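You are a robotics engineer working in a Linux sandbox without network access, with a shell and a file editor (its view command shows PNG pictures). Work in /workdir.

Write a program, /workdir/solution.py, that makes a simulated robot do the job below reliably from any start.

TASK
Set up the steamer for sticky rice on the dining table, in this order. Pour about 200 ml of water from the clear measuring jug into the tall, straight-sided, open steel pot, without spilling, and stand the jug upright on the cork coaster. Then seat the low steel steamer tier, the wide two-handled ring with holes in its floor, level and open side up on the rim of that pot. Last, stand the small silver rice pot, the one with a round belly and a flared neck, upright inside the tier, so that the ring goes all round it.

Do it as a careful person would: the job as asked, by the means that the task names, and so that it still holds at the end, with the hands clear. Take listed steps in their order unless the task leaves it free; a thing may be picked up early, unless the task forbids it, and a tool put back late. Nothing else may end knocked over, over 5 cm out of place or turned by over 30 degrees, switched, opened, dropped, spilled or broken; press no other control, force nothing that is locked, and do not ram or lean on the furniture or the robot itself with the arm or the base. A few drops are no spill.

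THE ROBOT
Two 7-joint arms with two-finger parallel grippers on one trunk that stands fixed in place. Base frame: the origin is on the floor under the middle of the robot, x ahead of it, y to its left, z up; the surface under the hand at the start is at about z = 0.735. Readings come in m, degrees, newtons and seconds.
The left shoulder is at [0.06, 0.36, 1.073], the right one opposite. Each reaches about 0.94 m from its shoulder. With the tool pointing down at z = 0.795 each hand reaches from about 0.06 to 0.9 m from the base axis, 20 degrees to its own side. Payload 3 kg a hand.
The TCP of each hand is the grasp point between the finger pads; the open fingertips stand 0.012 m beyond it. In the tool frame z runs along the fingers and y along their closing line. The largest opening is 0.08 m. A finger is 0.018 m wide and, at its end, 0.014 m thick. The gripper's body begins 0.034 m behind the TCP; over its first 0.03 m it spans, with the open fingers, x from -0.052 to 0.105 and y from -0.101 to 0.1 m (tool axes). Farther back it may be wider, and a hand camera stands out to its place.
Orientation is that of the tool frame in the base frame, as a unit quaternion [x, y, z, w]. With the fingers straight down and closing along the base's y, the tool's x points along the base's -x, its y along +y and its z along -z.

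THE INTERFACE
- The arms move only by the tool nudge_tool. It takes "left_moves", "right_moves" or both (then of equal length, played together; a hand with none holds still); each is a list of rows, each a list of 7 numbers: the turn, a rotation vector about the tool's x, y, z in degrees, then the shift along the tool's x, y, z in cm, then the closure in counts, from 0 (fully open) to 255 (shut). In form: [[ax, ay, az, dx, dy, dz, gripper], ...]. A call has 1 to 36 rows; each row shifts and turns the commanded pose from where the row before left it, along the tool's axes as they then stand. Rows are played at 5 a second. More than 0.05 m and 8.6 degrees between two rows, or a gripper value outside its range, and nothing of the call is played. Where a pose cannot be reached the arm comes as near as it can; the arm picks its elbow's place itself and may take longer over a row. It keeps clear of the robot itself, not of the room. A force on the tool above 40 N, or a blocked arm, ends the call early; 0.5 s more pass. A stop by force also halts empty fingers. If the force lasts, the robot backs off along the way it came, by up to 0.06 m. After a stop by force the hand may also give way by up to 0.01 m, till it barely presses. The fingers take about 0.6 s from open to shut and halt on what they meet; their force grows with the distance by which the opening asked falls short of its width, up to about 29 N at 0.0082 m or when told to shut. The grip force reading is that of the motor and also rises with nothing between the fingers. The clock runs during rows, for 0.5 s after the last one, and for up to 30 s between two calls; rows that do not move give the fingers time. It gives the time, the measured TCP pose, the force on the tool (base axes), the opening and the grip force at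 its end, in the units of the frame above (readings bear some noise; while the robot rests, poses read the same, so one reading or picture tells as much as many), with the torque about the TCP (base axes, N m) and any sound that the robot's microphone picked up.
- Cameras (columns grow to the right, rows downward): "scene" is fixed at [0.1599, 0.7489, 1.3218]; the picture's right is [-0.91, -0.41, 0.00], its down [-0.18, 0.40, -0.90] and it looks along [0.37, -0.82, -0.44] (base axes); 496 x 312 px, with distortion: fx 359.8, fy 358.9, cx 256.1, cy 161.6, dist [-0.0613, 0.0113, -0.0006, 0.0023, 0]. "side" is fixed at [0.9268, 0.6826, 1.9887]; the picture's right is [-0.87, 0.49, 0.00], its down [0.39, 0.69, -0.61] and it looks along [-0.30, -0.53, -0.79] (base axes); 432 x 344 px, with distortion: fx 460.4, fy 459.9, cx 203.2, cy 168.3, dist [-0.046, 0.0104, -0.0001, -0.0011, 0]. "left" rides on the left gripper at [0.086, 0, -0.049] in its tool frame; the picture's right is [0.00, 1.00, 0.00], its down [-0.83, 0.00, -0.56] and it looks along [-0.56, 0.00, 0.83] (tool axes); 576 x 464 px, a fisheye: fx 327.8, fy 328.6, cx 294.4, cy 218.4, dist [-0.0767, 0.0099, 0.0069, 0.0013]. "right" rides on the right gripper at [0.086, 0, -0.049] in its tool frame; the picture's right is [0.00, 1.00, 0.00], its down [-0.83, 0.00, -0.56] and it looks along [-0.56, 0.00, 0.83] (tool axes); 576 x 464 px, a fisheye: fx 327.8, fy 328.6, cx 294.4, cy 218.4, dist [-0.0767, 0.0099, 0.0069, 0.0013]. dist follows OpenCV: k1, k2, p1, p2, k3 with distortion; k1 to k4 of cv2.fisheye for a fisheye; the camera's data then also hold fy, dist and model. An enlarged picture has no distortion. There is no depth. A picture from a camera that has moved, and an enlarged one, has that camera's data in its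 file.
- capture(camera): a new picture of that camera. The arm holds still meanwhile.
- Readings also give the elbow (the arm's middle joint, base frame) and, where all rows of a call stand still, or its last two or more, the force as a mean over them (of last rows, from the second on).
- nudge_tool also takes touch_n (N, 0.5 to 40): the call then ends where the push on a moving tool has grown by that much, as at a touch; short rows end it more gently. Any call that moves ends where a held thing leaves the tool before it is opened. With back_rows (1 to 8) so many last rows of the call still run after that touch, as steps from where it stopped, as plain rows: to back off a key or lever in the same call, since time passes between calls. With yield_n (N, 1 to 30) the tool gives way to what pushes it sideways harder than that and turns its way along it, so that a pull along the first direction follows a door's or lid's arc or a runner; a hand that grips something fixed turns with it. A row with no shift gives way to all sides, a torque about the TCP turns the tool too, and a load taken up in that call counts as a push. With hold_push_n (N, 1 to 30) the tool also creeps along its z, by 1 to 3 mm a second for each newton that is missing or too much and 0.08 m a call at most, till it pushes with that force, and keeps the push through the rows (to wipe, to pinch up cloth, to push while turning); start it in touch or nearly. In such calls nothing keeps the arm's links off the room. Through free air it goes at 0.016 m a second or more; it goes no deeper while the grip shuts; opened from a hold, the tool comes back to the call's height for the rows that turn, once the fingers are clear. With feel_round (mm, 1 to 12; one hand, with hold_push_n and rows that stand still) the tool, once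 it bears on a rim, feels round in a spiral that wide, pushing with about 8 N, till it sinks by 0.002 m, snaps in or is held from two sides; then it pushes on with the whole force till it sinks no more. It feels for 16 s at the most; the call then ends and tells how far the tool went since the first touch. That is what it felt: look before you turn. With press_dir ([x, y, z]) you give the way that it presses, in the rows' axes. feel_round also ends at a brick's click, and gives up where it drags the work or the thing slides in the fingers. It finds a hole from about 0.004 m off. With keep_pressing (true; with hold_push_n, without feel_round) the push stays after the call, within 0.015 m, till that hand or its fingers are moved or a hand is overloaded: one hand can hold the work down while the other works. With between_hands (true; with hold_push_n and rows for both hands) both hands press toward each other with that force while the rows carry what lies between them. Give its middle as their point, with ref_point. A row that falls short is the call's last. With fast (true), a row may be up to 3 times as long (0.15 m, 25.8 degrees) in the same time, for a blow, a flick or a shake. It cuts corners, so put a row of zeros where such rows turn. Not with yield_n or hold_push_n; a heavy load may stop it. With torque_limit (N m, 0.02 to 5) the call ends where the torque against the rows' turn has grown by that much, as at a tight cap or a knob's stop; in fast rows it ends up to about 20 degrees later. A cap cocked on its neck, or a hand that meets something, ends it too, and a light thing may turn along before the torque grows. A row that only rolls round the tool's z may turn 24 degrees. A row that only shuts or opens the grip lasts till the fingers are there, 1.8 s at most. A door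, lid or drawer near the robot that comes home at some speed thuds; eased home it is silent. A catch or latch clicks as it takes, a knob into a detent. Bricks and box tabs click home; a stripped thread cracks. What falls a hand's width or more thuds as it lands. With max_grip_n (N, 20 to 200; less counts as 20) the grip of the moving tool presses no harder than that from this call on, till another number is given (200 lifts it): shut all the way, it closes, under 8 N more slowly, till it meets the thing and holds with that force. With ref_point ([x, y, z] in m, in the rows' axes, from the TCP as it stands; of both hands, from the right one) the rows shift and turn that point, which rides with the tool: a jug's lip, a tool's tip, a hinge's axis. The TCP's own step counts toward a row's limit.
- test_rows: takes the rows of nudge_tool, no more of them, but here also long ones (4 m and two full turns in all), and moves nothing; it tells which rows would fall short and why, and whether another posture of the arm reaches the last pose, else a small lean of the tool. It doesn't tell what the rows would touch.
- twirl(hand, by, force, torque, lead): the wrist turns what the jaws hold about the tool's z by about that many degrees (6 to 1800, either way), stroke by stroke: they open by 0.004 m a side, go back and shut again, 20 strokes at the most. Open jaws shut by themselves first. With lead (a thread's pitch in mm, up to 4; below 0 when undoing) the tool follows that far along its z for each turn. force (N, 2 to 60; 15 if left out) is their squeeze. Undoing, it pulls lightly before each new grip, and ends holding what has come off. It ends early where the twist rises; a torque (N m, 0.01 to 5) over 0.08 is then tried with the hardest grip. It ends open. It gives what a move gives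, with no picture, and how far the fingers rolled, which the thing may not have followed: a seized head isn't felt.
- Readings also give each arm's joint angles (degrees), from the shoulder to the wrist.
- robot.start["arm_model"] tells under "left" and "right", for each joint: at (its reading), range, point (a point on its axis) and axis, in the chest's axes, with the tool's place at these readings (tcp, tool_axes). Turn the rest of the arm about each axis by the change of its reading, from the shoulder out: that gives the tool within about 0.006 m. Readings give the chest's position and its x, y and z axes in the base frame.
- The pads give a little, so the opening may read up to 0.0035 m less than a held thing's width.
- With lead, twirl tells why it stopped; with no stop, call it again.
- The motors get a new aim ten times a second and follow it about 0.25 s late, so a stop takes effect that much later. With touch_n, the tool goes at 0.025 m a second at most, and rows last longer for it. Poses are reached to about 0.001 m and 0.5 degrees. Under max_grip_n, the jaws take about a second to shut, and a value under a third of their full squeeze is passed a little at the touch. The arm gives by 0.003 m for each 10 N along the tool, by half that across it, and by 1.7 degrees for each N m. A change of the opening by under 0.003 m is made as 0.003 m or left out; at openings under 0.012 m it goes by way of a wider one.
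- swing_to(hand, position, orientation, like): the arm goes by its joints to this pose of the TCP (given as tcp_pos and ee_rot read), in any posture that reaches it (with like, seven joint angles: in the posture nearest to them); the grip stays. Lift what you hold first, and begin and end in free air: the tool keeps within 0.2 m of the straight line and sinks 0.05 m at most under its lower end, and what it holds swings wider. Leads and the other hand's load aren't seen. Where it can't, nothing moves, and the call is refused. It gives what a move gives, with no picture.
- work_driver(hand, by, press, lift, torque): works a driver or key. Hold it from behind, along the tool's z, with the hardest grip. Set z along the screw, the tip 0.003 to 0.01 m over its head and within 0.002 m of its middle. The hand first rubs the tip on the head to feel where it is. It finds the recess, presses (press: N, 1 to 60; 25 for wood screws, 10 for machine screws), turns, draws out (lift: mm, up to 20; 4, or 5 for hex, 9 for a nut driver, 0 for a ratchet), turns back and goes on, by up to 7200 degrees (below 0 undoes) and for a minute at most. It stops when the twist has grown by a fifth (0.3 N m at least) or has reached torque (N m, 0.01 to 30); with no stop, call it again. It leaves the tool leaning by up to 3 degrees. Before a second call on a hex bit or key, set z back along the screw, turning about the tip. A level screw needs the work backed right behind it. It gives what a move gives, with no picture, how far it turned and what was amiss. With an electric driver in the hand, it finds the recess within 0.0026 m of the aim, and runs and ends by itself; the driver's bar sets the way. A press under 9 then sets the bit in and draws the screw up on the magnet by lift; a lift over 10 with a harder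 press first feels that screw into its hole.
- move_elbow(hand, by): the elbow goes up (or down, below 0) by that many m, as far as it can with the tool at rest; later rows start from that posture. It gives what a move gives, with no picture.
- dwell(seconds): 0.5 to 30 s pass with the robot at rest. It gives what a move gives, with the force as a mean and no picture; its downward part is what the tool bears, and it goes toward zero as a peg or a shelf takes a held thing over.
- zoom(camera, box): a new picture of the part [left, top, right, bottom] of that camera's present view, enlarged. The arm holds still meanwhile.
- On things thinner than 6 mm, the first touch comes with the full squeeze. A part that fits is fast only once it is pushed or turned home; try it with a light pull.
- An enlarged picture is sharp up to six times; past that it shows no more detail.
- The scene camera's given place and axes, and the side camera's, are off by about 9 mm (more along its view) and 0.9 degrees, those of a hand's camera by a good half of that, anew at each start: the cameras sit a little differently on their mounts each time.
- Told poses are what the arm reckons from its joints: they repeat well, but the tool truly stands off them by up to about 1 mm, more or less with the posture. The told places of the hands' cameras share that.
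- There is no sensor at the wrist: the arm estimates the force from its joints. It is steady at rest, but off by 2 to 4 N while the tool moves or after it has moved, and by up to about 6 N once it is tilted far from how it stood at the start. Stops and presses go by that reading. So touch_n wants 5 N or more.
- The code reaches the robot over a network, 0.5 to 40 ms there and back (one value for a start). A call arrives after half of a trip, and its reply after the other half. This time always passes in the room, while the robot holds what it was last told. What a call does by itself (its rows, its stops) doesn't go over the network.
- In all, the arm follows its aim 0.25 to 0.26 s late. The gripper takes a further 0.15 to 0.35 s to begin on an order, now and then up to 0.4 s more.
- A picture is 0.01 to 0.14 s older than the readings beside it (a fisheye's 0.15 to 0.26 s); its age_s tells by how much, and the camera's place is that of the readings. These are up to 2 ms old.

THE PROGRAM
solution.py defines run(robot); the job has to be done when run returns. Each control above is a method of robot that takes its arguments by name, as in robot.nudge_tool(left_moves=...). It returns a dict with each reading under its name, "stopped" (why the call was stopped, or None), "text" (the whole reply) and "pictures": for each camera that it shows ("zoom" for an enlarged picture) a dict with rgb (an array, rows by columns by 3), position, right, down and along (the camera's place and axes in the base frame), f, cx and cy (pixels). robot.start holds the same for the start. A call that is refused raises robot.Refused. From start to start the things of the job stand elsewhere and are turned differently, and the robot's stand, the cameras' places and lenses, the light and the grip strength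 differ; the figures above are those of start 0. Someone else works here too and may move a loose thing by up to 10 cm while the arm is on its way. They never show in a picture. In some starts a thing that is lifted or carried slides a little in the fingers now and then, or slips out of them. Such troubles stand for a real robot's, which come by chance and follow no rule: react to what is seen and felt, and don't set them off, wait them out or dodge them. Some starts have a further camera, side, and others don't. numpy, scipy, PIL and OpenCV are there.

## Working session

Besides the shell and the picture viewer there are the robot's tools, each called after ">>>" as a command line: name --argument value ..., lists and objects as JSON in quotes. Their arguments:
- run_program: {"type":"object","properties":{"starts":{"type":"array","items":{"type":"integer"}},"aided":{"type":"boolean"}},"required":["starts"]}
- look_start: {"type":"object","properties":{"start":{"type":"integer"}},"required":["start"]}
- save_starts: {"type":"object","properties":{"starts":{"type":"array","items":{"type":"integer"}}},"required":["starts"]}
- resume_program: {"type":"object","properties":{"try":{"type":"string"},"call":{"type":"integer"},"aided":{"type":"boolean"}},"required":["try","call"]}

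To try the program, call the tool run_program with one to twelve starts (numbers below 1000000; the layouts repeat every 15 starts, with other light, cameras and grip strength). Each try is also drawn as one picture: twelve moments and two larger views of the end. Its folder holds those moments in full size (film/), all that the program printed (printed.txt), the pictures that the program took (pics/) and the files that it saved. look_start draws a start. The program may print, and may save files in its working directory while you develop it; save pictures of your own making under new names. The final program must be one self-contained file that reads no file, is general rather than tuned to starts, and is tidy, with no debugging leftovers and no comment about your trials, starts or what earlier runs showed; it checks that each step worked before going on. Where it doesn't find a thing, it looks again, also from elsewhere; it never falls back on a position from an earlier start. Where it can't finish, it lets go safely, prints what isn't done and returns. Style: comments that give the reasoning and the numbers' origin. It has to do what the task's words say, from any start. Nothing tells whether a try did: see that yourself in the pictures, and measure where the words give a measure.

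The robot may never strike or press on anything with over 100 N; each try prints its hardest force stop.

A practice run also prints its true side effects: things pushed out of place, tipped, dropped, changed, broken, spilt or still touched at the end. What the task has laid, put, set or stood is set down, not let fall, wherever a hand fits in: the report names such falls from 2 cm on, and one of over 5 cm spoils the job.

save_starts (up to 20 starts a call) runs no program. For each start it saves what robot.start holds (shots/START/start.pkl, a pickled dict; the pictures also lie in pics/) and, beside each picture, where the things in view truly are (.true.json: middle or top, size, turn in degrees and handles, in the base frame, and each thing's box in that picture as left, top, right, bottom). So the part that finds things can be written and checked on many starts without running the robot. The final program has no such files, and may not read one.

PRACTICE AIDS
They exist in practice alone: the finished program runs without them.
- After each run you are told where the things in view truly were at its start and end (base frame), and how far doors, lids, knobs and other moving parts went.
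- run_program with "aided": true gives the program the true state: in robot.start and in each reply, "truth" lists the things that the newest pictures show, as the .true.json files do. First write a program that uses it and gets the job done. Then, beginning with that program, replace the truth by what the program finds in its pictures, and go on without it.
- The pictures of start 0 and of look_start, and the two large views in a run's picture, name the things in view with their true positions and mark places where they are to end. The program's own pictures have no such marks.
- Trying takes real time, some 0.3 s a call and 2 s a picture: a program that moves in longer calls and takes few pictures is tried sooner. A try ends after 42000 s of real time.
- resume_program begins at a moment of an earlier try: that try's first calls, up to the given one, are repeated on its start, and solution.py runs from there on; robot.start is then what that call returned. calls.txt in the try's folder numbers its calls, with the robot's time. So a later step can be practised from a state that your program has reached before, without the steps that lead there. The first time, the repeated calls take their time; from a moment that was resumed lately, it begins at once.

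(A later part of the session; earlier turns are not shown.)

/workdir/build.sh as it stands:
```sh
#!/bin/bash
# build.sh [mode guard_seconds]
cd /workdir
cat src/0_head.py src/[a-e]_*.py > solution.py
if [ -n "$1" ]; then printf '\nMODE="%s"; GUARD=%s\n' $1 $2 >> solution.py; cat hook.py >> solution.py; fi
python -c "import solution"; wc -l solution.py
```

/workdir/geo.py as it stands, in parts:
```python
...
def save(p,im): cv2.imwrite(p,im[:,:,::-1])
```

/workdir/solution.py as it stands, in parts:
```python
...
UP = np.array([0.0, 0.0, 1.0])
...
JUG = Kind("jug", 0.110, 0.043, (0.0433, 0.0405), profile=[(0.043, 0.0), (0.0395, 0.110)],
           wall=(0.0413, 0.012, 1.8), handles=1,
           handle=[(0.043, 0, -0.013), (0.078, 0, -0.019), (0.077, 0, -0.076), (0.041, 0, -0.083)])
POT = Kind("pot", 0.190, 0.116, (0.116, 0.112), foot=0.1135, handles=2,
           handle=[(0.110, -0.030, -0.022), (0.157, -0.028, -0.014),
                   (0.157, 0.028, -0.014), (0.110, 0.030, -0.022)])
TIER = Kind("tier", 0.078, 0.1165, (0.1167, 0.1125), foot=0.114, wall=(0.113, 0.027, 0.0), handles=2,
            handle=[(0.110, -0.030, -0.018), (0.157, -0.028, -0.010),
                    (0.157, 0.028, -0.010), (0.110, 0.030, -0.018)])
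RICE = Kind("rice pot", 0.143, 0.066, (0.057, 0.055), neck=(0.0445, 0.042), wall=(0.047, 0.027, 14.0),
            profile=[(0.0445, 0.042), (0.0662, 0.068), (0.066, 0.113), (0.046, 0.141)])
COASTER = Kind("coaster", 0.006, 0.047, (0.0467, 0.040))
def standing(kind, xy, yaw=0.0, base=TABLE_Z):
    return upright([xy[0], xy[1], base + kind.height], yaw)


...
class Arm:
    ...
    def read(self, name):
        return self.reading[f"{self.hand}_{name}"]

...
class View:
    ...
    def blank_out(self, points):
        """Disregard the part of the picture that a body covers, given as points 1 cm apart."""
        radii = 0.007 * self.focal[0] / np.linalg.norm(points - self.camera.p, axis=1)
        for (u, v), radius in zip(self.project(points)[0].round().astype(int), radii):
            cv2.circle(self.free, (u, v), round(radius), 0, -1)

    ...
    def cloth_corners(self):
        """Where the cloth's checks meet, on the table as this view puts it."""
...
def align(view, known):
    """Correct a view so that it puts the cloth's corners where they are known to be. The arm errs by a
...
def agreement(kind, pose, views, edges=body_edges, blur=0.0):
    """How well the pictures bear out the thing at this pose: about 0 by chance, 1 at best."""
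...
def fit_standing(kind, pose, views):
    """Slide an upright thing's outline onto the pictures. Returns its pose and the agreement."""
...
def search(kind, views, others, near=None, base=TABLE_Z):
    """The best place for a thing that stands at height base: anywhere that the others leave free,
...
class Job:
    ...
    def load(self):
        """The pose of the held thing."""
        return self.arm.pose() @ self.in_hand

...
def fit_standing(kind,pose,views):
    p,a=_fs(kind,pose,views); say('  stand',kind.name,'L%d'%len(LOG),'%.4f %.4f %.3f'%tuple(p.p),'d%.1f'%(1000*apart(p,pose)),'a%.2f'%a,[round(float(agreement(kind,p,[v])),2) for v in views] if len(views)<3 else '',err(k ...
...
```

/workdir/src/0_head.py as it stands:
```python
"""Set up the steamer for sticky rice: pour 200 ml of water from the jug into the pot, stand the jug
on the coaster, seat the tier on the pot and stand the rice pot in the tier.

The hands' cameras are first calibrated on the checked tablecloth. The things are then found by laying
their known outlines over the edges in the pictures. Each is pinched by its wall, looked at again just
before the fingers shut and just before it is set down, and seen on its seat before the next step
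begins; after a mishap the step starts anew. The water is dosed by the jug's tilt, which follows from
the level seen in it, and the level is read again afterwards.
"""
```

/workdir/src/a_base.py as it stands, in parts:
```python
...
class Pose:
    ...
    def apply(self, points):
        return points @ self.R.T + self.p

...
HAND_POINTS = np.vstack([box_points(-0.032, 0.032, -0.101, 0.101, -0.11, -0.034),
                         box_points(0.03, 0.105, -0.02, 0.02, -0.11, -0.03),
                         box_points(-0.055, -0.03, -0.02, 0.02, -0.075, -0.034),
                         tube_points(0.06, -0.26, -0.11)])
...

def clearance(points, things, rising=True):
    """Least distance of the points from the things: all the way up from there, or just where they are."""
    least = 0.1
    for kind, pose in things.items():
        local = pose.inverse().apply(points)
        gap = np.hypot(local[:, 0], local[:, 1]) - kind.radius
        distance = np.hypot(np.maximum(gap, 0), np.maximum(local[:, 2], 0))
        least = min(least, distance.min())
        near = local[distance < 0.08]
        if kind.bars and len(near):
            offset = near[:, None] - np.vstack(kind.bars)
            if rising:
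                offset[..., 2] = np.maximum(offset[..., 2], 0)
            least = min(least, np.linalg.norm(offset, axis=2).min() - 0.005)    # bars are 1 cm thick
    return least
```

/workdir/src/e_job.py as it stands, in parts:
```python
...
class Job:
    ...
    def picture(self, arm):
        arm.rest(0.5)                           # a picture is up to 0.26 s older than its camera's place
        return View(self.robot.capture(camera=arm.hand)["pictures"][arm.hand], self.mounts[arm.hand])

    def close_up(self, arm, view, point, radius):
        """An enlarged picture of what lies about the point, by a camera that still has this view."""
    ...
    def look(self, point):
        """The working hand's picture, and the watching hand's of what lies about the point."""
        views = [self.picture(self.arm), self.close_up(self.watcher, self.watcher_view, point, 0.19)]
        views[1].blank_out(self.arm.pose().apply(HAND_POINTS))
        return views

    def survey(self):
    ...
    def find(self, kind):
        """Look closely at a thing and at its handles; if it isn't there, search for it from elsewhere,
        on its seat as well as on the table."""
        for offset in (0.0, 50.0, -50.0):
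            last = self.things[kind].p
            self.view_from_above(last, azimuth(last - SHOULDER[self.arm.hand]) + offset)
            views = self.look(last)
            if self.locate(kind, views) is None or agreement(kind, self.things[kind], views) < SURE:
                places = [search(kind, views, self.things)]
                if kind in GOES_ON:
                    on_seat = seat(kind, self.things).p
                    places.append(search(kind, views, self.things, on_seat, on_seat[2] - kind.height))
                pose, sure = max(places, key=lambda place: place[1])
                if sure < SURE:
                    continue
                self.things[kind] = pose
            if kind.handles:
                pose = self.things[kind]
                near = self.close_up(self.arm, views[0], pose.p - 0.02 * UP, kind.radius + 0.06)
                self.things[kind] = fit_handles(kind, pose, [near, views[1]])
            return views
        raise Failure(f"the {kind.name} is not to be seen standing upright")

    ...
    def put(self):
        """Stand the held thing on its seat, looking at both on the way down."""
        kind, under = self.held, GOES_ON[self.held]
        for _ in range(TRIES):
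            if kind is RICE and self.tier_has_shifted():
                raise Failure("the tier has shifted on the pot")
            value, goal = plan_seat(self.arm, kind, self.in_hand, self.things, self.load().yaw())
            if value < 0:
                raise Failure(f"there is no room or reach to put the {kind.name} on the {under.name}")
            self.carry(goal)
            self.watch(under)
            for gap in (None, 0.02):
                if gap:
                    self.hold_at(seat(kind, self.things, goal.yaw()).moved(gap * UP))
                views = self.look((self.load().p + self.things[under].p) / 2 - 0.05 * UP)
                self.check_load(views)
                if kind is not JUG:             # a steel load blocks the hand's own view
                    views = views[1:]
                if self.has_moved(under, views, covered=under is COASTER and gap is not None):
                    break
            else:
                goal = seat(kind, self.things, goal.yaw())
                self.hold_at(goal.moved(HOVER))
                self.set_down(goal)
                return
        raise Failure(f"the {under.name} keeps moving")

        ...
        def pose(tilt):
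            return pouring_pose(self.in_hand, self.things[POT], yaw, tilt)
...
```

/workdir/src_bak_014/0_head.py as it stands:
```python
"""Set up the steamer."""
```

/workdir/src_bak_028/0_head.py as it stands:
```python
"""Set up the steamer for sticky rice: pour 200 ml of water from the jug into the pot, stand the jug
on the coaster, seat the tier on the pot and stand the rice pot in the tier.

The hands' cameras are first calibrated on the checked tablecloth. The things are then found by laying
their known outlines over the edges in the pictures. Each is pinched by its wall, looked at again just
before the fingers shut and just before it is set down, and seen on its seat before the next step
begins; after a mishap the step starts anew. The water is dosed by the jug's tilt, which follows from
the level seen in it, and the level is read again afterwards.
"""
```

```bash
cd /workdir && ./build.sh && cat > t26.py <<'E'
import pickle,glob,numpy as np,re
from solution import *
K={k.name:k for k in (JUG,POT,TIER,RICE,COASTER)}
rows=[]
for run in sorted(glob.glob('runs/030_*')+glob.glob('runs/029_*')+glob.glob('runs/027_*')):
    try: L=pickle.load(open(run+'/log.pkl','rb'))
    except Exception as e: continue
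    txt=open(run+'/log.txt').read()
    for i,r in enumerate(L):
        if r['tag']!='stand' or not r['views'] or len(r['views'])!=2: continue
        m=re.search(r'L%d .* a(-?[\d.]+) \[(-?[\d.]+), (-?[\d.]+)\] err \[\s*(\S+)\s+(\S+)'%i,txt)
        if not m or np.hypot(float(m[4]),float(m[5]))>8: continue
        eye=np.array(r['views'][1][0]['position']); p=np.array(r['pose'][0])-0.04*UP*(r['kind']!='coaster')
        sight=np.linspace(p,eye,80); deep=-1
        for n in ('pot','tier'):
            if n not in r['things']: continue
            c=r['things'][n][0]
            if np.hypot(*(c-p)[:2])<0.12: continue
            l=sight-c; deep=max(deep,np.minimum(0.116-np.hypot(l[:,0],l[:,1]),-l[:,2]).max())
        if deep>-0.01: rows.append((run[5:],i,r['kind'],round(deep*1000),m[2],m[3]))
last=None
for r in rows:
    if (r[0],r[2],r[3]//3)!=last: print(*r)
    last=(r[0],r[2],r[3]//3)
E
python t26.py
```

```text
1186 solution.py
029_start86 37 rice pot 45 0.44 0.07
029_start86 62 rice pot 44 0.43 0.07
029_start86 65 rice pot 45 0.42 0.07
030_start81 40 rice pot 14 0.43 0.2
030_start81 42 rice pot 15 0.42 0.07
030_start86 43 rice pot 0 0.47 0.23
030_start86 45 rice pot 46 0.43 0.09
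030_start88 43 rice pot 53 0.5 0.0
030_start88 75 rice pot 54 0.55 0.01
030_start88 76 rice pot 53 0.54 0.0
```

```bash
cd /workdir && python - <<'E'
import re
p='src/e_job.py'; s=open(p).read()
old='''        """The working hand's picture, and the watching hand's of what lies about the point."""
        views = [self.picture(self.arm), self.close_up(self.watcher, self.watcher_view, point, 0.19)]
        views[1].blank_out(self.arm.pose().apply(HAND_POINTS))
        return views
'''
new='''        """The working hand's picture and, if it can see there, the watching hand's of the point."""
        views = [self.picture(self.arm)]
        if not any(hides(kind, self.things[kind], point, self.watcher_view.camera.p) for kind in (POT, TIER)):
            views.append(self.close_up(self.watcher, self.watcher_view, point, 0.19))
            views[1].blank_out(self.arm.pose().apply(HAND_POINTS))
        return views
'''
assert old in s; s=s.replace(old,new)
assert '[near, views[1]]' in s; s=s.replace('[near, views[1]]','[near, *views[1:]]')
assert 'views = views[1:]' in s; s=s.replace('views = views[1:]','views = views[-1:]')
open(p,'w').write(s)
p='src/a_base.py'; s=open(p).read()
old='''def clearance(points'''
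new='''def hides(kind, pose, point, eye):
    """Whether the line from the eye to a point beyond the thing passes a centimetre deep through it."""
    line = np.linspace(point, eye, 80) - pose.p
    off = np.hypot(line[:, 0], line[:, 1])
    return off[0] > kind.radius and np.any((off < kind.radius - 0.01) & (line[:, 2] < -0.01))


def clearance(points'''
s=s.replace(old,new); open(p,'w').write(s)
E
grep -n "views\[" src/*.py; cat src/c_water.py src/b_arm.py; ./build.sh dry 1500; cat hook2.py >> solution.py; python -c "import solution"
```

```text
src/e_job.py:47:            views[1].blank_out(self.arm.pose().apply(HAND_POINTS))
src/e_job.py:130:                near = self.close_up(self.arm, views[0], pose.p - 0.02 * UP, kind.radius + 0.06)
src/e_job.py:131:                self.things[kind] = fit_handles(kind, pose, [near, *views[1:]])
src/e_job.py:275:                    views = views[-1:]
# ----------------------------------------------------------------------------------------------
# The water
# ----------------------------------------------------------------------------------------------
WANTED_ML = 200.0
MARGIN_ML = 25.0                                # a millimetre of level is 5 ml, and two are read
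JUG_DEPTH = 0.106                               # inside; the radius grows from 36.6 to 40.5 mm


def inner_radius(level):
    return 0.0366 + (0.0405 - 0.0366) * level / JUG_DEPTH


def ml_at(level):
    """Volume of the cone's frustum up to this level."""
    low, high = inner_radius(0.0), inner_radius(level)
    return 1e6 * np.pi * level * (low * low + low * high + high * high) / 3


def ml_kept(tilt):
    """What the jug can hold at this tilt: thin slices, each cut off by the level of the lip."""
    level = (np.arange(200) + 0.5) * JUG_DEPTH / 200
    radius = inner_radius(level)
    edge = inner_radius(JUG_DEPTH) - (JUG_DEPTH - level) / np.tan(np.radians(tilt))
    half = np.arccos(np.clip(edge / radius, -1, 1))
    return 1e6 * JUG_DEPTH * np.mean(radius ** 2 * (half - np.sin(2 * half) / 2))


def tilt_keeping(ml):
    return brentq(lambda tilt: ml_kept(tilt) - np.clip(ml, 1.0, 480.0), 1.0, 92.0)


def water_in(jug, views):
    """Millilitres in the jug, from the level ring where the water meets the glass, and how well
    the pictures show that ring."""
    def shown(level):
        points, tangents = circle(inner_radius(level))
        middle = jug.apply((level - JUG_DEPTH) * UP)
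        return np.mean([view.edge_match(points + middle, tangents, 0.7, FAINT[JUG])[0] for view in views])
    level = max(np.arange(0.005, 0.098, 0.00025), key=shown)
    return ml_at(level), shown(level)


# ----------------------------------------------------------------------------------------------
# Moving an arm
# ----------------------------------------------------------------------------------------------
def tool_pose(p, yaw=0.0, lean=(0.0, 0.0, 0.0)):
    """The tool pointing down, turned by yaw, then leant by a level rotation vector."""
    return Pose(p, turn(lean) @ turn(yaw * UP) @ TOOL_DOWN)


def camera_pose(eye, yaw, pitch):
    """The tool pose that puts its camera at eye, facing yaw, pitch degrees up from straight down."""
    pose = tool_pose(eye, yaw, (CAMERA_PITCH - pitch) * heading(yaw + 90.0))
    return pose.moved(-pose.R @ CAMERA_ON_TOOL)


class Arm:
    """One arm: smooth paths made of nudge_tool rows, the fingers, and what it can reach."""

    def __init__(self, robot, hand):
        self.robot, self.hand = robot, hand
        self.reading = robot.start
        self.grip = OPEN

    def read(self, name):
        return self.reading[f"{self.hand}_{name}"]

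    def pose(self):
        return Pose(self.read("tcp_pos"), Rotation.from_quat(self.read("ee_rot")).as_matrix())

    def coordinates(self, pose):
        """Place, lean and yaw; the yaw is unwrapped so that paths never cross the wrist's stop."""
        z = -pose.R[:, 2]
        axis = np.cross(UP, z)
        lean = axis * np.degrees(np.arctan2(np.linalg.norm(axis), z[2])) / (np.linalg.norm(axis) + 1e-12)
        yaw = azimuth((turn(-lean) @ pose.R @ TOOL_DOWN)[:, 0])
        middle = self.middle_yaw(pose.p)
        return np.array([*pose.p, *lean, middle + wrap(yaw - middle)])

    def middle_yaw(self, p):
        """The yaw at which the last joint (-209 to 119 degrees) is in the middle of its range."""
        return azimuth(p - SHOULDER[self.hand]) - 45.0 * SIDE[self.hand]

    def twist(self, pose):
        """Degrees from that middle; the joint has 164."""
        return abs(self.coordinates(pose)[6] - self.middle_yaw(pose.p))

    def spare_reach(self, pose):
        """Metres left before the arm is stretched or folded. By the arm model the wrist's centre lies
        0.207 behind the TCP and 0.088 off the tool's axis, and 0.213 to 0.719 from the shoulder."""
        to_wrist = pose.p - 0.207 * pose.R[:, 2] - SHOULDER[self.hand]
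        along = to_wrist @ pose.R[:, 2]
        across = np.linalg.norm(to_wrist - along * pose.R[:, 2])
        distance = np.hypot(along, across - 0.088)
        return min(0.719 - distance, distance - 0.213)

    def rows(self, start, poses):
        rows = []
        for pose in poses:
            step = start.inverse() @ pose
            rotation = Rotation.from_matrix(step.R).as_rotvec(degrees=True)
            rows.append([*map(float, rotation), *map(float, 100 * step.p), self.grip])
            start = pose
        return rows

    def sample(self, path, speed, turn_speed, ramp=0.6):
        """The path as poses one row apart, grouped in calls that each ease in and out."""
        knots = np.array([self.coordinates(pose) for pose in [self.pose(), *path]])
        step = np.diff(knots, axis=0)
        turned = np.linalg.norm(step[:, 3:6], axis=1) + np.abs(step[:, 6])
        lasts = np.maximum(np.linalg.norm(step[:, :3], axis=1) / speed, turned / turn_speed)
        times = np.concatenate([[0], np.cumsum(lasts + 1e-6)])
        count = int(times[-1] / (MAX_ROWS * ROW_S - ramp - 3 * ROW_S)) + 1
        span = times[-1] / count
        n = int(np.ceil((span + ramp) / ROW_S))
        t = (np.arange(n) + 0.5) * ROW_S
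        pace = np.minimum(1, np.minimum(t, n * ROW_S - t) / ramp)
        share = np.cumsum(pace) / pace.sum()
        calls = [np.stack([np.interp(span * (k + share), times, c) for c in knots.T], 1)
                 for k in range(count)]
        return [[tool_pose(c[:3], c[6], c[3:6]) for c in call] for call in calls]

    def play(self, rows, **options):
        self.reading = self.robot.nudge_tool(**{f"{self.hand}_moves": rows}, **options)
        return self.reading["stopped"]

    def go(self, *path, speed=0.2, turn_speed=38.0, **options):
        """Follow the path; return why it was stopped, or None."""
        for poses in self.sample(path, speed, turn_speed):
            stopped = self.play(self.rows(self.pose(), poses), **options)
            if stopped:
                return stopped
        return None

    def miss(self, goal):
        """How far the tool is from the goal, a degree counting as 2 mm."""
        error = self.pose().inverse() @ goal
        angle = np.degrees(Rotation.from_matrix(error.R).magnitude())
        return max(np.linalg.norm(error.p), 0.002 * angle)

    def move(self, *path, **options):
        """Follow the path to its end, or fail."""
        stopped = self.go(*path, **options)
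        if not stopped and self.miss(path[-1]) > 0.004:
            stopped = self.go(path[-1], speed=0.05, turn_speed=15.0)
        if stopped or self.miss(path[-1]) > 0.01:
            raise Failure(f"the {self.hand} arm did not get there ({stopped or 'out of reach'})")

    def can_follow(self, *path):
        """Ask the robot whether the arm could follow this path from where it stands."""
        knots = [self.coordinates(pose) for pose in [self.pose(), *path]]
        poses = []
        for a, b in zip(knots, knots[1:]):      # in turns of under 60 degrees, to keep their sense
            n = int(np.abs(b - a)[3:].max() / 60) + 1
            poses += [tool_pose(c[:3], c[6], c[3:6]) for c in np.linspace(a, b, n + 1)[1:]]
        reply = self.robot.test_rows(**{f"{self.hand}_moves": self.rows(self.pose(), poses)})
        return "would fall short" not in reply["text"]

    def set_grip(self, counts):
        """A limit over the jaws' own strength takes nothing from the grip, but they shut more slowly."""
        self.grip = counts
        self.play([[0, 0, 0, 0, 0, 0, counts]] * 3, max_grip_n=100)

    def rest(self, seconds):
        self.reading = self.robot.dwell(seconds=seconds)


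def pinch(kind, pose, where, side):
    """The tool pose that pinches the thing's wall at this azimuth, with the pads flat on it.
    side says whether the thing's middle lies toward the tool's +y or -y."""
    radius, depth, flare = kind.wall
    out = heading(where)
    return tool_pose(pose.p + radius * out - depth * UP, where + 90.0 * side, flare * np.cross(UP, out))


1276 solution.py
```

>>> run_program --starts '[86,88,81]' --aided true

```text
start 86: the program ran to its end; ended at 332 s after 203 calls; force stops 0; side effects: none; picture: runs/031_start86/film.png
truly, at the start (base frame, m): measuring jug middle [0.55, 0.04, 0.79], turned 90.0 degrees; steamer pot middle [0.79, 0.13, 0.83], turned 90.0 degrees; cork coaster middle [0.51, 0.14, 0.738], turned 90.0 degrees; steamer tier middle [0.527, -0.206, 0.774], turned 162.0 degrees; sticky rice pot middle [0.684, 0.385, 0.806], turned 167.0 degrees
truly, at the end (base frame, m): measuring jug middle [0.517, 0.159, 0.796], turned 65.0 degrees; steamer pot middle [0.79, 0.13, 0.83], turned 90.0 degrees; cork coaster middle [0.51, 0.14, 0.738], turned 90.0 degrees; steamer tier middle [0.791, 0.13, 0.964], turned 170.0 degrees; sticky rice pot middle [0.79, 0.131, 1.001], turned 142.0 degrees
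Starting the step anew: the rice pot has been moved.
The steamer is set up, with about 0 of the jug's 273 ml in the pot.
Not done: that is not the 200 ml asked for.

start 88: the program ran to its end; ended at 307 s after 179 calls; force stops 0; side effects: none; picture: runs/031_start88/film.png
truly, at the start (base frame, m): measuring jug middle [0.46, 0.005, 0.79], turned 10.0 degrees; steamer pot middle [0.69, 0.13, 0.83], turned 90.0 degrees; cork coaster middle [0.41, 0.14, 0.738], turned 90.0 degrees; steamer tier middle [0.553, -0.23, 0.774], turned 90.0 degrees; sticky rice pot middle [0.481, 0.33, 0.806], turned 80.0 degrees
truly, at the end (base frame, m): measuring jug middle [0.419, 0.159, 0.796], turned 68.0 degrees; steamer pot middle [0.69, 0.13, 0.83], turned 90.0 degrees; cork coaster middle [0.41, 0.14, 0.738], turned 90.0 degrees; steamer tier middle [0.688, 0.13, 0.964], turned 79.0 degrees; sticky rice pot middle [0.687, 0.131, 1.001], turned 30.0 degrees
The steamer is set up, with about 0 of the jug's 270 ml in the pot.
Not done: that is not the 200 ml asked for.

start 81: the program ran to its end; ended at 284 s after 169 calls; force stops 0; side effects: none; picture: runs/031_start81/film.png
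truly, at the start (base frame, m): measuring jug middle [0.449, -0.047, 0.79], turned 143.0 degrees; steamer pot middle [0.74, 0.08, 0.83], turned 90.0 degrees; cork coaster middle [0.46, 0.09, 0.738], turned 90.0 degrees; steamer tier middle [0.441, -0.335, 0.774], turned -107.0 degrees; sticky rice pot middle [0.599, 0.339, 0.806], turned 68.0 degrees
truly, at the end (base frame, m): measuring jug middle [0.439, 0.1, 0.796], turned 162.0 degrees; steamer pot middle [0.74, 0.08, 0.83], turned 90.0 degrees; cork coaster middle [0.46, 0.09, 0.738], turned 90.0 degrees; steamer tier middle [0.739, 0.081, 0.964], turned -65.0 degrees; sticky rice pot middle [0.739, 0.082, 1.001], turned 67.0 degrees
The steamer is set up, with about 0 of the jug's 287 ml in the pot.
Not done: that is not the 200 ml asked for.
```

```bash
cd /workdir && ./build.sh && awk 'length>115' solution.py; python -m pyflakes solution.py 2>&1 | head; grep -n "open(\|pickle\|truth\|start [0-9]" solution.py; cp solution.py solution_v2.py; rm -rf src_bak_032; cp -r src src_bak_032; ps aux --sort=-%cpu | head -5
```

```text
1195 solution.py
python3.13: No module named pyflakes
USER       PID %CPU %MEM    VSZ   RSS TTY      STAT START   TIME COMMAND
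root      3556  0.4  0.0      0     0 ?        I    19:52   0:16 [kdamond.0]
root         1  0.3  0.3  66108 13908 ?        S<Ll 05:33   3:04 /process_api --firecracker-init --addr 0.0.0.0:2024 --max-ws-buffer-size 32768 --block-local-connections --log-vsock-port 5002 --control-vsock-port 5001 --listen-vsock-port 2024 --tcp-readiness-only --auth-required
root      3552  0.0  0.0      0     0 ?        I    19:52   0:02 [kworker/0:1-cgroup_pidlist_destroy]
```

>>> run_program --starts '[110,111,112,113,114]'

```text
start 110: the program ran to its end; ended at 283 s after 173 calls; force stops 0; side effects: none; picture: runs/032_start110/film.png
truly, at the start (base frame, m): measuring jug middle [0.418, -0.07, 0.79], turned -134.0 degrees; steamer pot middle [0.74, 0.08, 0.83], turned 90.0 degrees; cork coaster middle [0.46, 0.09, 0.738], turned 90.0 degrees; steamer tier middle [0.431, -0.404, 0.774], turned 99.0 degrees; sticky rice pot middle [0.509, 0.247, 0.806], turned 108.0 degrees
truly, at the end (base frame, m): measuring jug middle [0.442, 0.079, 0.796], turned -150.0 degrees; steamer pot middle [0.74, 0.08, 0.83], turned 90.0 degrees; cork coaster middle [0.46, 0.09, 0.738], turned 90.0 degrees; steamer tier middle [0.742, 0.079, 0.964], turned -163.0 degrees; sticky rice pot middle [0.741, 0.079, 1.001], turned 112.0 degrees
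The steamer is set up, with about 210 of the jug's 278 ml in the pot.

start 111: the program ran to its end; ended at 417 s after 266 calls; force stops 0; side effects: none; picture: runs/032_start111/film.png
truly, at the start (base frame, m): measuring jug middle [0.449, -0.047, 0.79], turned 143.0 degrees; steamer pot middle [0.74, 0.08, 0.83], turned 90.0 degrees; cork coaster middle [0.46, 0.09, 0.738], turned 90.0 degrees; steamer tier middle [0.441, -0.335, 0.774], turned -107.0 degrees; sticky rice pot middle [0.599, 0.339, 0.806], turned 68.0 degrees
truly, at the end (base frame, m): measuring jug middle [0.448, 0.106, 0.796], turned 138.0 degrees; steamer pot middle [0.74, 0.08, 0.83], turned 90.0 degrees; cork coaster middle [0.463, 0.093, 0.738], turned 88.0 degrees; steamer tier middle [0.739, 0.081, 0.964], turned -66.0 degrees; sticky rice pot middle [0.74, 0.081, 1.001], turned 64.0 degrees
Starting the step anew: the jug stands off the middle of the coaster.
Starting the step anew: the jug stands off the middle of the coaster.
The steamer is set up, with about 195 of the jug's 243 ml in the pot.

start 112: the program ran to its end; ended at 313 s after 191 calls; force stops 0; side effects: none; picture: runs/032_start112/film.png
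truly, at the start (base frame, m): measuring jug middle [0.55, -0.01, 0.79], turned 90.0 degrees; steamer pot middle [0.79, 0.08, 0.83], turned 90.0 degrees; cork coaster middle [0.51, 0.09, 0.738], turned 90.0 degrees; steamer tier middle [0.454, -0.379, 0.774], turned 86.0 degrees; sticky rice pot middle [0.541, 0.228, 0.806], turned -14.0 degrees
truly, at the end (base frame, m): measuring jug middle [0.528, 0.097, 0.796], turned 11.0 degrees; steamer pot middle [0.79, 0.08, 0.83], turned 90.0 degrees; cork coaster middle [0.51, 0.09, 0.738], turned 90.0 degrees; steamer tier middle [0.79, 0.08, 0.964], turned 85.0 degrees; sticky rice pot middle [0.79, 0.08, 1.001], turned -17.0 degrees
Starting the step anew: the rice pot has been moved.
The steamer is set up, with about 199 of the jug's 297 ml in the pot.

start 113: the program ran to its end; ended at 288 s after 176 calls; force stops 0; side effects: none; picture: runs/032_start113/film.png
truly, at the start (base frame, m): measuring jug middle [0.5, 0.04, 0.79], turned 90.0 degrees; steamer pot middle [0.74, 0.13, 0.83], turned 90.0 degrees; cork coaster middle [0.483, 0.173, 0.738], turned 180.0 degrees; steamer tier middle [0.56, -0.22, 0.774], turned 90.0 degrees; sticky rice pot middle [0.521, 0.319, 0.806], turned -71.0 degrees
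truly, at the end (base frame, m): measuring jug middle [0.503, 0.173, 0.796], turned -3.0 degrees; steamer pot middle [0.74, 0.13, 0.83], turned 90.0 degrees; cork coaster middle [0.483, 0.173, 0.738], turned 180.0 degrees; steamer tier middle [0.739, 0.131, 0.964], turned 80.0 degrees; sticky rice pot middle [0.738, 0.135, 1.001], turned -71.0 degrees
The steamer is set up, with about 202 of the jug's 279 ml in the pot.

start 114: the program ran to its end; ended at 281 s after 173 calls; force stops 0; side effects: none; picture: runs/032_start114/film.png
truly, at the start (base frame, m): measuring jug middle [0.55, 0.04, 0.79], turned 90.0 degrees; steamer pot middle [0.79, 0.13, 0.83], turned 90.0 degrees; cork coaster middle [0.51, 0.14, 0.738], turned 90.0 degrees; steamer tier middle [0.605, -0.203, 0.774], turned -164.0 degrees; sticky rice pot middle [0.53, 0.275, 0.806], turned 94.0 degrees; plastic box lid middle [0.775, -0.625, 0.988], turned 130.0 degrees
truly, at the end (base frame, m): measuring jug middle [0.525, 0.153, 0.796], turned 39.0 degrees; steamer pot middle [0.79, 0.13, 0.83], turned 90.0 degrees; cork coaster middle [0.51, 0.14, 0.738], turned 90.0 degrees; steamer tier middle [0.789, 0.13, 0.964], turned -169.0 degrees; sticky rice pot middle [0.788, 0.132, 1.001], turned 89.0 degrees
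The steamer is set up, with about 199 of the jug's 259 ml in the pot.
```

View /workdir/runs/032_start111/film.png

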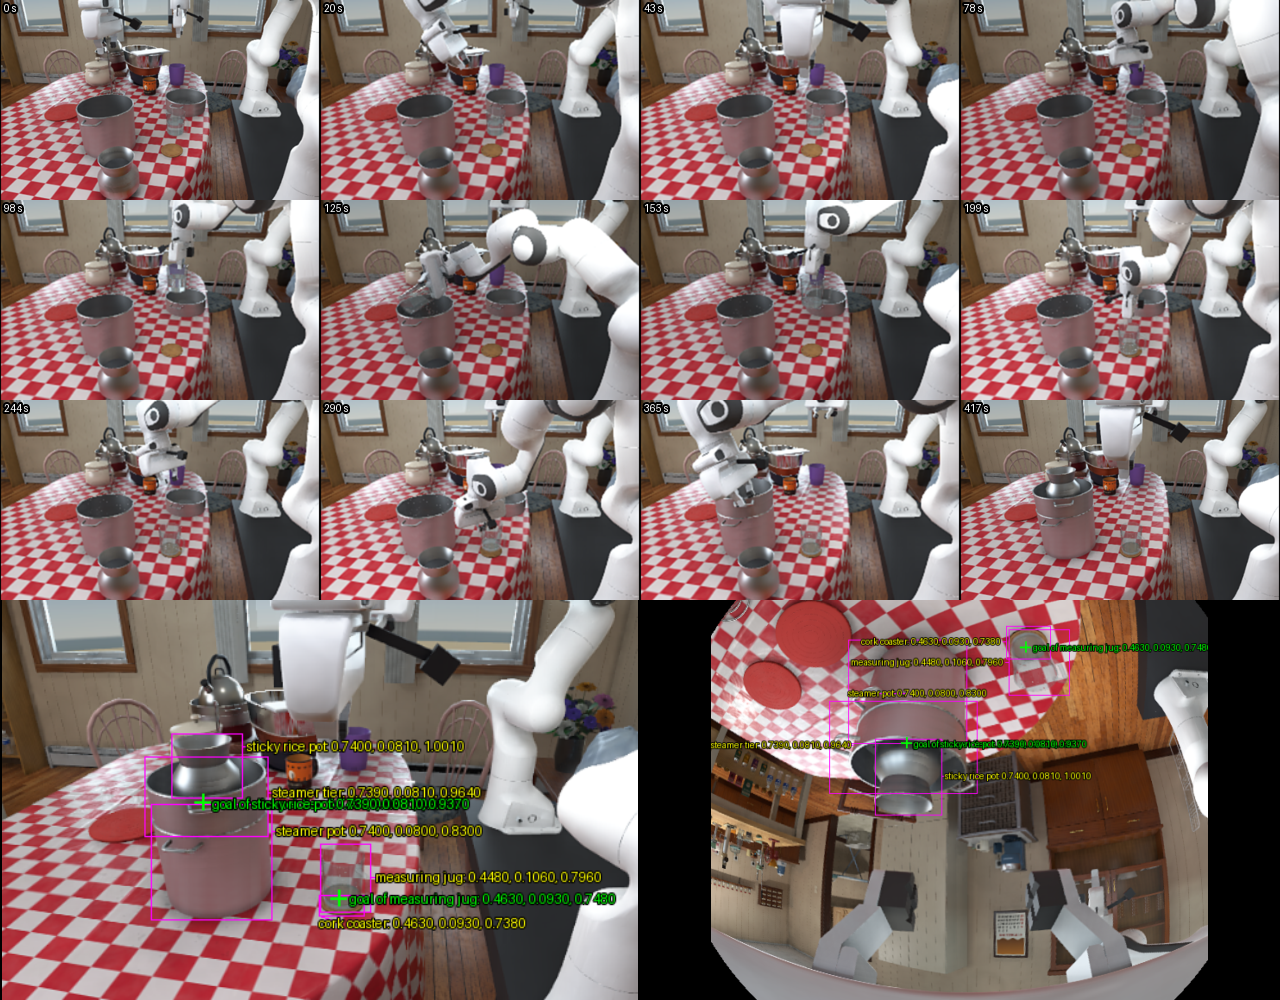

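```bash
cd /workdir; cat rp.py; cat t21.py; ls runs/032_start111 runs/032_start111/pics | grep -v json | tr '\n' ' '; sed -n 60,175p runs/032_start111/calls.txt | cut -c1-200
```

```text
import json,glob,os,numpy as np
from PIL import Image
import solution as S
def pic(f):
    d=json.load(open(f[:-4]+'.json')); d['rgb']=np.array(Image.open(f).convert('RGB')); return d
def load(run):
    fs=sorted(f for f in glob.glob(f'runs/{run}/pics/*.png') if not f.endswith(('scene.png','side.png')))
    P={os.path.basename(f)[:-4]:pic(f) for f in fs}
    names=list(P)
    mounts=S.calibrate([(n.split('_')[1],S.View(P[n])) for n in names[:10]])
    V={}; last={}
    for n in names:
        h=n.split('_')[1]
        if h=='zoom': h=min(last,key=lambda q:np.linalg.norm(np.subtract(P[last[q]]['position'],P[n]['position'])))
        else: last[h]=n
        V[n]=S.View(P[n],mounts[h]); V[n].hand=h
    return V
from t13 import *
def terr(kind,pose,truth):
    t=truth[NAMES[kind]]; c=pose.apply(np.array([0,0,-kind.height/2]))
    tc=np.array(t['centre'])-(0.022*heading(t['yaw']) if kind is JUG else 0)
    return np.linalg.norm(1000*(c-tc))
CAM=Pose(CAMERA_ON_TOOL,np.stack([[0,1,0],[-np.cos(np.radians(34.2)),0,-np.sin(np.radians(34.2))],[-np.sin(np.radians(34.2)),0,np.cos(np.radians(34.2))]],1))
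def entries(run):
    P=pics(run); S=P[:10]
    M=calibrate([(h,View(p)) for _,h,p in S]); known=np.vstack([View(p,M[h]).cloth_corners() for _,h,p in S])
    L=load_log(run); cache={}; tool=None
    for i,e in enumerate(L):
        if not e['views'] or e['tag'] not in ('stand','held'): continue
        V=views_of(e)
        if len(V)==2: tool=V[0].told@CAM.inverse()
        zp=e['views'][-1][0]; n,h,p=min(P,key=lambda q:np.linalg.norm(np.array(q[2]['position'])-zp['position']))
        if n not in cache: w=View(p,M[h]); align(w,known); cache[n]=w.mount
        V[-1]=View(zp,cache[n]); V[-1].blank_out(tool.apply(HAND_POINTS))
        yield i,e,V
if __name__=='__main__':
  res={}
  for run in sys.argv[1:]:
    for i,e,V in entries(run):
        k=KINDS[e['kind']]; st=Pose(*e['start']); t0=time.time()
        p,a=fit_standing(k,st,V) if e['tag']=='stand' else fit_held(k,st,Pose(*e['tool']),V)
        old=terr(k,Pose(*e['pose']),e['truth']); new=terr(k,p,e['truth'])
        key=(k.name,e['tag']+(' wrong place' if old>25 else ''))
        res.setdefault(key,[]).append([old,new,e['a'],a,time.time()-t0])
        if old<25 and (a<0.26 or new>6): print(run,i,k.name,e['tag'],np.round(res[key][-1],2).tolist(),flush=True)
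  for k,r in sorted(res.items()): r=np.array(r); print(k,len(r),'mean',np.round(r.mean(0),2).tolist(),'min',np.round(r.min(0),2).tolist(),'max',np.round(r.max(0),2).tolist())
runs/032_start111: calls.txt film film.png pics printed.txt solution.py  runs/032_start111/pics: 000_left.png 000_right.png 000_scene.png 000_side.png 006_left.png 010_left.png 014_left.png 018_left.png 023_right.png 027_right.png 031_right.png 035_right.png 040_right.png 044_left.png 045_zoom.png 046_zoom.png 051_left.png 052_zoom.png 056_left.png 057_zoom.png 063_left.png 064_zoom.png 068_left.png 069_zoom.png 077_left.png 078_zoom.png 091_left.png 092_zoom.png 097_right.png 099_left.png 100_zoom.png 103_left.png 104_zoom.png 113_left.png 114_zoom.png 115_zoom.png 122_right.png 125_left.png 126_zoom.png 127_zoom.png 132_left.png 133_zoom.png 136_left.png 137_zoom.png 143_left.png 144_zoom.png 147_left.png 148_zoom.png 151_left.png 152_zoom.png 156_left.png 157_zoom.png 165_left.png 166_zoom.png 167_zoom.png 173_right.png 177_left.png 178_zoom.png 179_zoom.png 183_left.png 184_zoom.png 187_left.png 188_zoom.png 194_left.png 195_zoom.png 198_left.png 199_zoom.png 202_left.png 203_zoom.png 207_left.png 208_zoom.png 215_left.png 216_zoom.png 217_zoom.png 221_left.png 224_right.png 225_zoom.png 226_zoom.png 230_right.png 231_zoom.png 234_right.png 235_zoom.png 241_right.png 242_zoom.png 245_right.png 246_zoom.png 250_right.png 251_zoom.png 258_right.png 259_zoom.png 260_zoom.png 263_right.png 267_left.png 268_zoom.png 272_left.png 273_zoom.png 276_left.png 277_zoom.png 283_left.png 284_zoom.png 287_left.png 288_zoom.png 291_left.png 292_zoom.png 300_left.png 301_zoom.png 60 119.8 s dwell
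61 119.8 s capture
62 119.9 s zoom
63 123.8 s nudge_tool
64 125.3 s dwell
65 127.5 s nudge_tool
66 130.0 s dwell
67 131.9 s nudge_tool
68 137.0 s nudge_tool
69 142.3 s nudge_tool
70 144.9 s dwell
71 145.9 s dwell
72 145.9 s capture
73 145.9 s zoom
74 150.3 s nudge_tool
75 152.3 s nudge_tool
76 153.3 s dwell
77 153.3 s capture
78 154.4 s dwell
79 154.4 s capture
80 154.4 s zoom
81 160.2 s nudge_tool
82 161.2 s dwell
83 161.2 s capture
84 161.2 s zoom
85 164.6 s nudge_tool
86 166.9 s nudge_tool
87 168.7 s nudge_tool
88 171.0 s nudge_tool
89 177.3 s nudge_tool
90 178.3 s dwell
91 178.3 s capture
92 178.3 s zoom
93 178.6 s zoom
94 179.9 s nudge_tool
95 182.2 s nudge_tool
96 185.3 s nudge_tool
97 187.3 s nudge_tool
98 188.3 s dwell
99 188.3 s capture
100 191.5 s nudge_tool
101 192.5 s dwell
102 192.5 s capture
103 192.5 s zoom
104 192.8 s zoom
105 192.9 s test_rows
106 199.2 s nudge_tool
107 200.2 s dwell
108 200.2 s capture
109 200.3 s zoom
110 203.6 s nudge_tool
111 204.6 s dwell
112 204.6 s capture
113 204.7 s zoom
114 206.6 s nudge_tool
115 208.5 s nudge_tool
116 212.2 s nudge_tool
117 213.2 s dwell
118 213.3 s capture
119 213.3 s zoom
120 217.0 s dwell
121 218.0 s dwell
122 218.0 s capture
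123 218.1 s zoom
124 220.8 s nudge_tool
125 221.8 s dwell
126 221.8 s capture
127 221.9 s zoom
128 227.6 s nudge_tool
129 228.6 s dwell
130 228.6 s capture
131 228.6 s zoom
132 231.9 s nudge_tool
133 234.4 s nudge_tool
134 235.9 s nudge_tool
135 238.2 s nudge_tool
136 244.4 s nudge_tool
137 245.4 s dwell
138 245.4 s capture
139 245.4 s zoom
140 245.6 s zoom
141 246.9 s nudge_tool
142 249.2 s nudge_tool
143 252.4 s nudge_tool
144 253.7 s nudge_tool
145 254.7 s dwell
146 254.7 s capture
147 257.9 s nudge_tool
148 258.9 s dwell
149 258.9 s capture
150 258.9 s zoom
151 259.1 s zoom
152 259.3 s test_rows
153 262.2 s nudge_tool
154 263.2 s dwell
155 263.2 s capture
156 263.3 s zoom
157 266.4 s nudge_tool
158 267.4 s dwell
159 267.4 s capture
160 267.4 s zoom
161 269.3 s nudge_tool
162 271.3 s nudge_tool
163 275.0 s nudge_tool
164 276.0 s dwell
165 276.0 s capture
166 276.1 s zoom
167 279.7 s dwell
168 280.7 s dwell
169 280.7 s capture
170 280.8 s zoom
171 283.4 s nudge_tool
172 284.4 s dwell
173 284.4 s capture
174 284.4 s zoom
175 290.2 s nudge_tool
```

```bash
cd /workdir && cat > t27.py <<'E'
from rp import *
from solution import *
V=load('032_start111')
known=np.vstack([v.cloth_corners() for v in list(V.values())[:10]])
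tiles=[]
for own,z,near,w in (('099_left','100_zoom',None,'097_right'),('103_left','104_zoom',None,'097_right'),('113_left','114_zoom','115_zoom','097_right'),('147_left','148_zoom',None,'122_right'),('151_left','152_zoom',None,'122_right'),('156_left','157_zoom',None,'122_right'),('165_left','166_zoom','167_zoom','122_right'),('202_left','203_zoom',None,'173_right'),('215_left','216_zoom','217_zoom','173_right')):
    W=V[w]
    if not hasattr(W,'done'): align(W,known); W.done=1
    Z=V[z]; Z.mount=W.mount; Z.camera=Z.told@Z.mount
    vs=[V[own],Z]
    c,a=fit_standing(COASTER,standing(COASTER,(0.46,0.09)),vs)
    print(own,'coaster',np.round(c.p*1000,1),round(a,2),[round(agreement(COASTER,c,[v]),2) for v in vs])
    if near:
        j,b=fit_standing(JUG,standing(JUG,(0.46,0.09),base=0.741),vs)
        print('   jug',np.round(j.p*1000,1),round(b,2),[round(agreement(JUG,j,[v]),2) for v in vs])
        for base,nr in ((0.735,None),(0.741,j.p)):
            j2,b2=search(JUG,vs,{},nr,base); print('   search',np.round(j2.p*1000,1),round(b2,2))
        tiles.append(np.hstack([cv2.resize(V[n].rgb.astype(np.uint8),(420,400)) for n in (own,near,z)]))
Image.fromarray(np.vstack(tiles)).save('v/m.png')
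E
python t27.py
```

```text
099_left coaster [459.7  91.6 741. ] 0.55 [np.float64(0.39), np.float64(0.72)]
103_left coaster [459.6  90.5 741. ] 0.31 [np.float64(0.3), np.float64(0.33)]
113_left coaster [462.7  93.2 741. ] 0.33 [np.float64(0.25), np.float64(0.41)]
   jug [472.3  96.5 851. ] 0.47 [np.float64(0.47), np.float64(0.46)]
   search [473.1  97.5 845. ] 0.39
   search [472.4  96.4 851. ] 0.47
147_left coaster [463.8  92.4 741. ] 0.56 [np.float64(0.43), np.float64(0.68)]
151_left coaster [463.6  92.6 741. ] 0.58 [np.float64(0.46), np.float64(0.7)]
156_left coaster [463.4  91.5 741. ] 0.28 [np.float64(0.27), np.float64(0.29)]
165_left coaster [461.1  93.  741. ] 0.37 [np.float64(0.3), np.float64(0.45)]
   jug [467.8 101.4 851. ] 0.5 [np.float64(0.54), np.float64(0.47)]
   search [469.2 103.3 845. ] 0.42
   search [467.8 101.4 851. ] 0.5
202_left coaster [463.   95.8 741. ] 0.61 [np.float64(0.54), np.float64(0.69)]
215_left coaster [462.3  96.1 741. ] 0.37 [np.float64(0.24), np.float64(0.5)]
   jug [464.2  94.8 851. ] 0.46 [np.float64(0.5), np.float64(0.43)]
   search [464.2  93.9 845. ] 0.41
   search [464.2  94.9 851. ] 0.46
```

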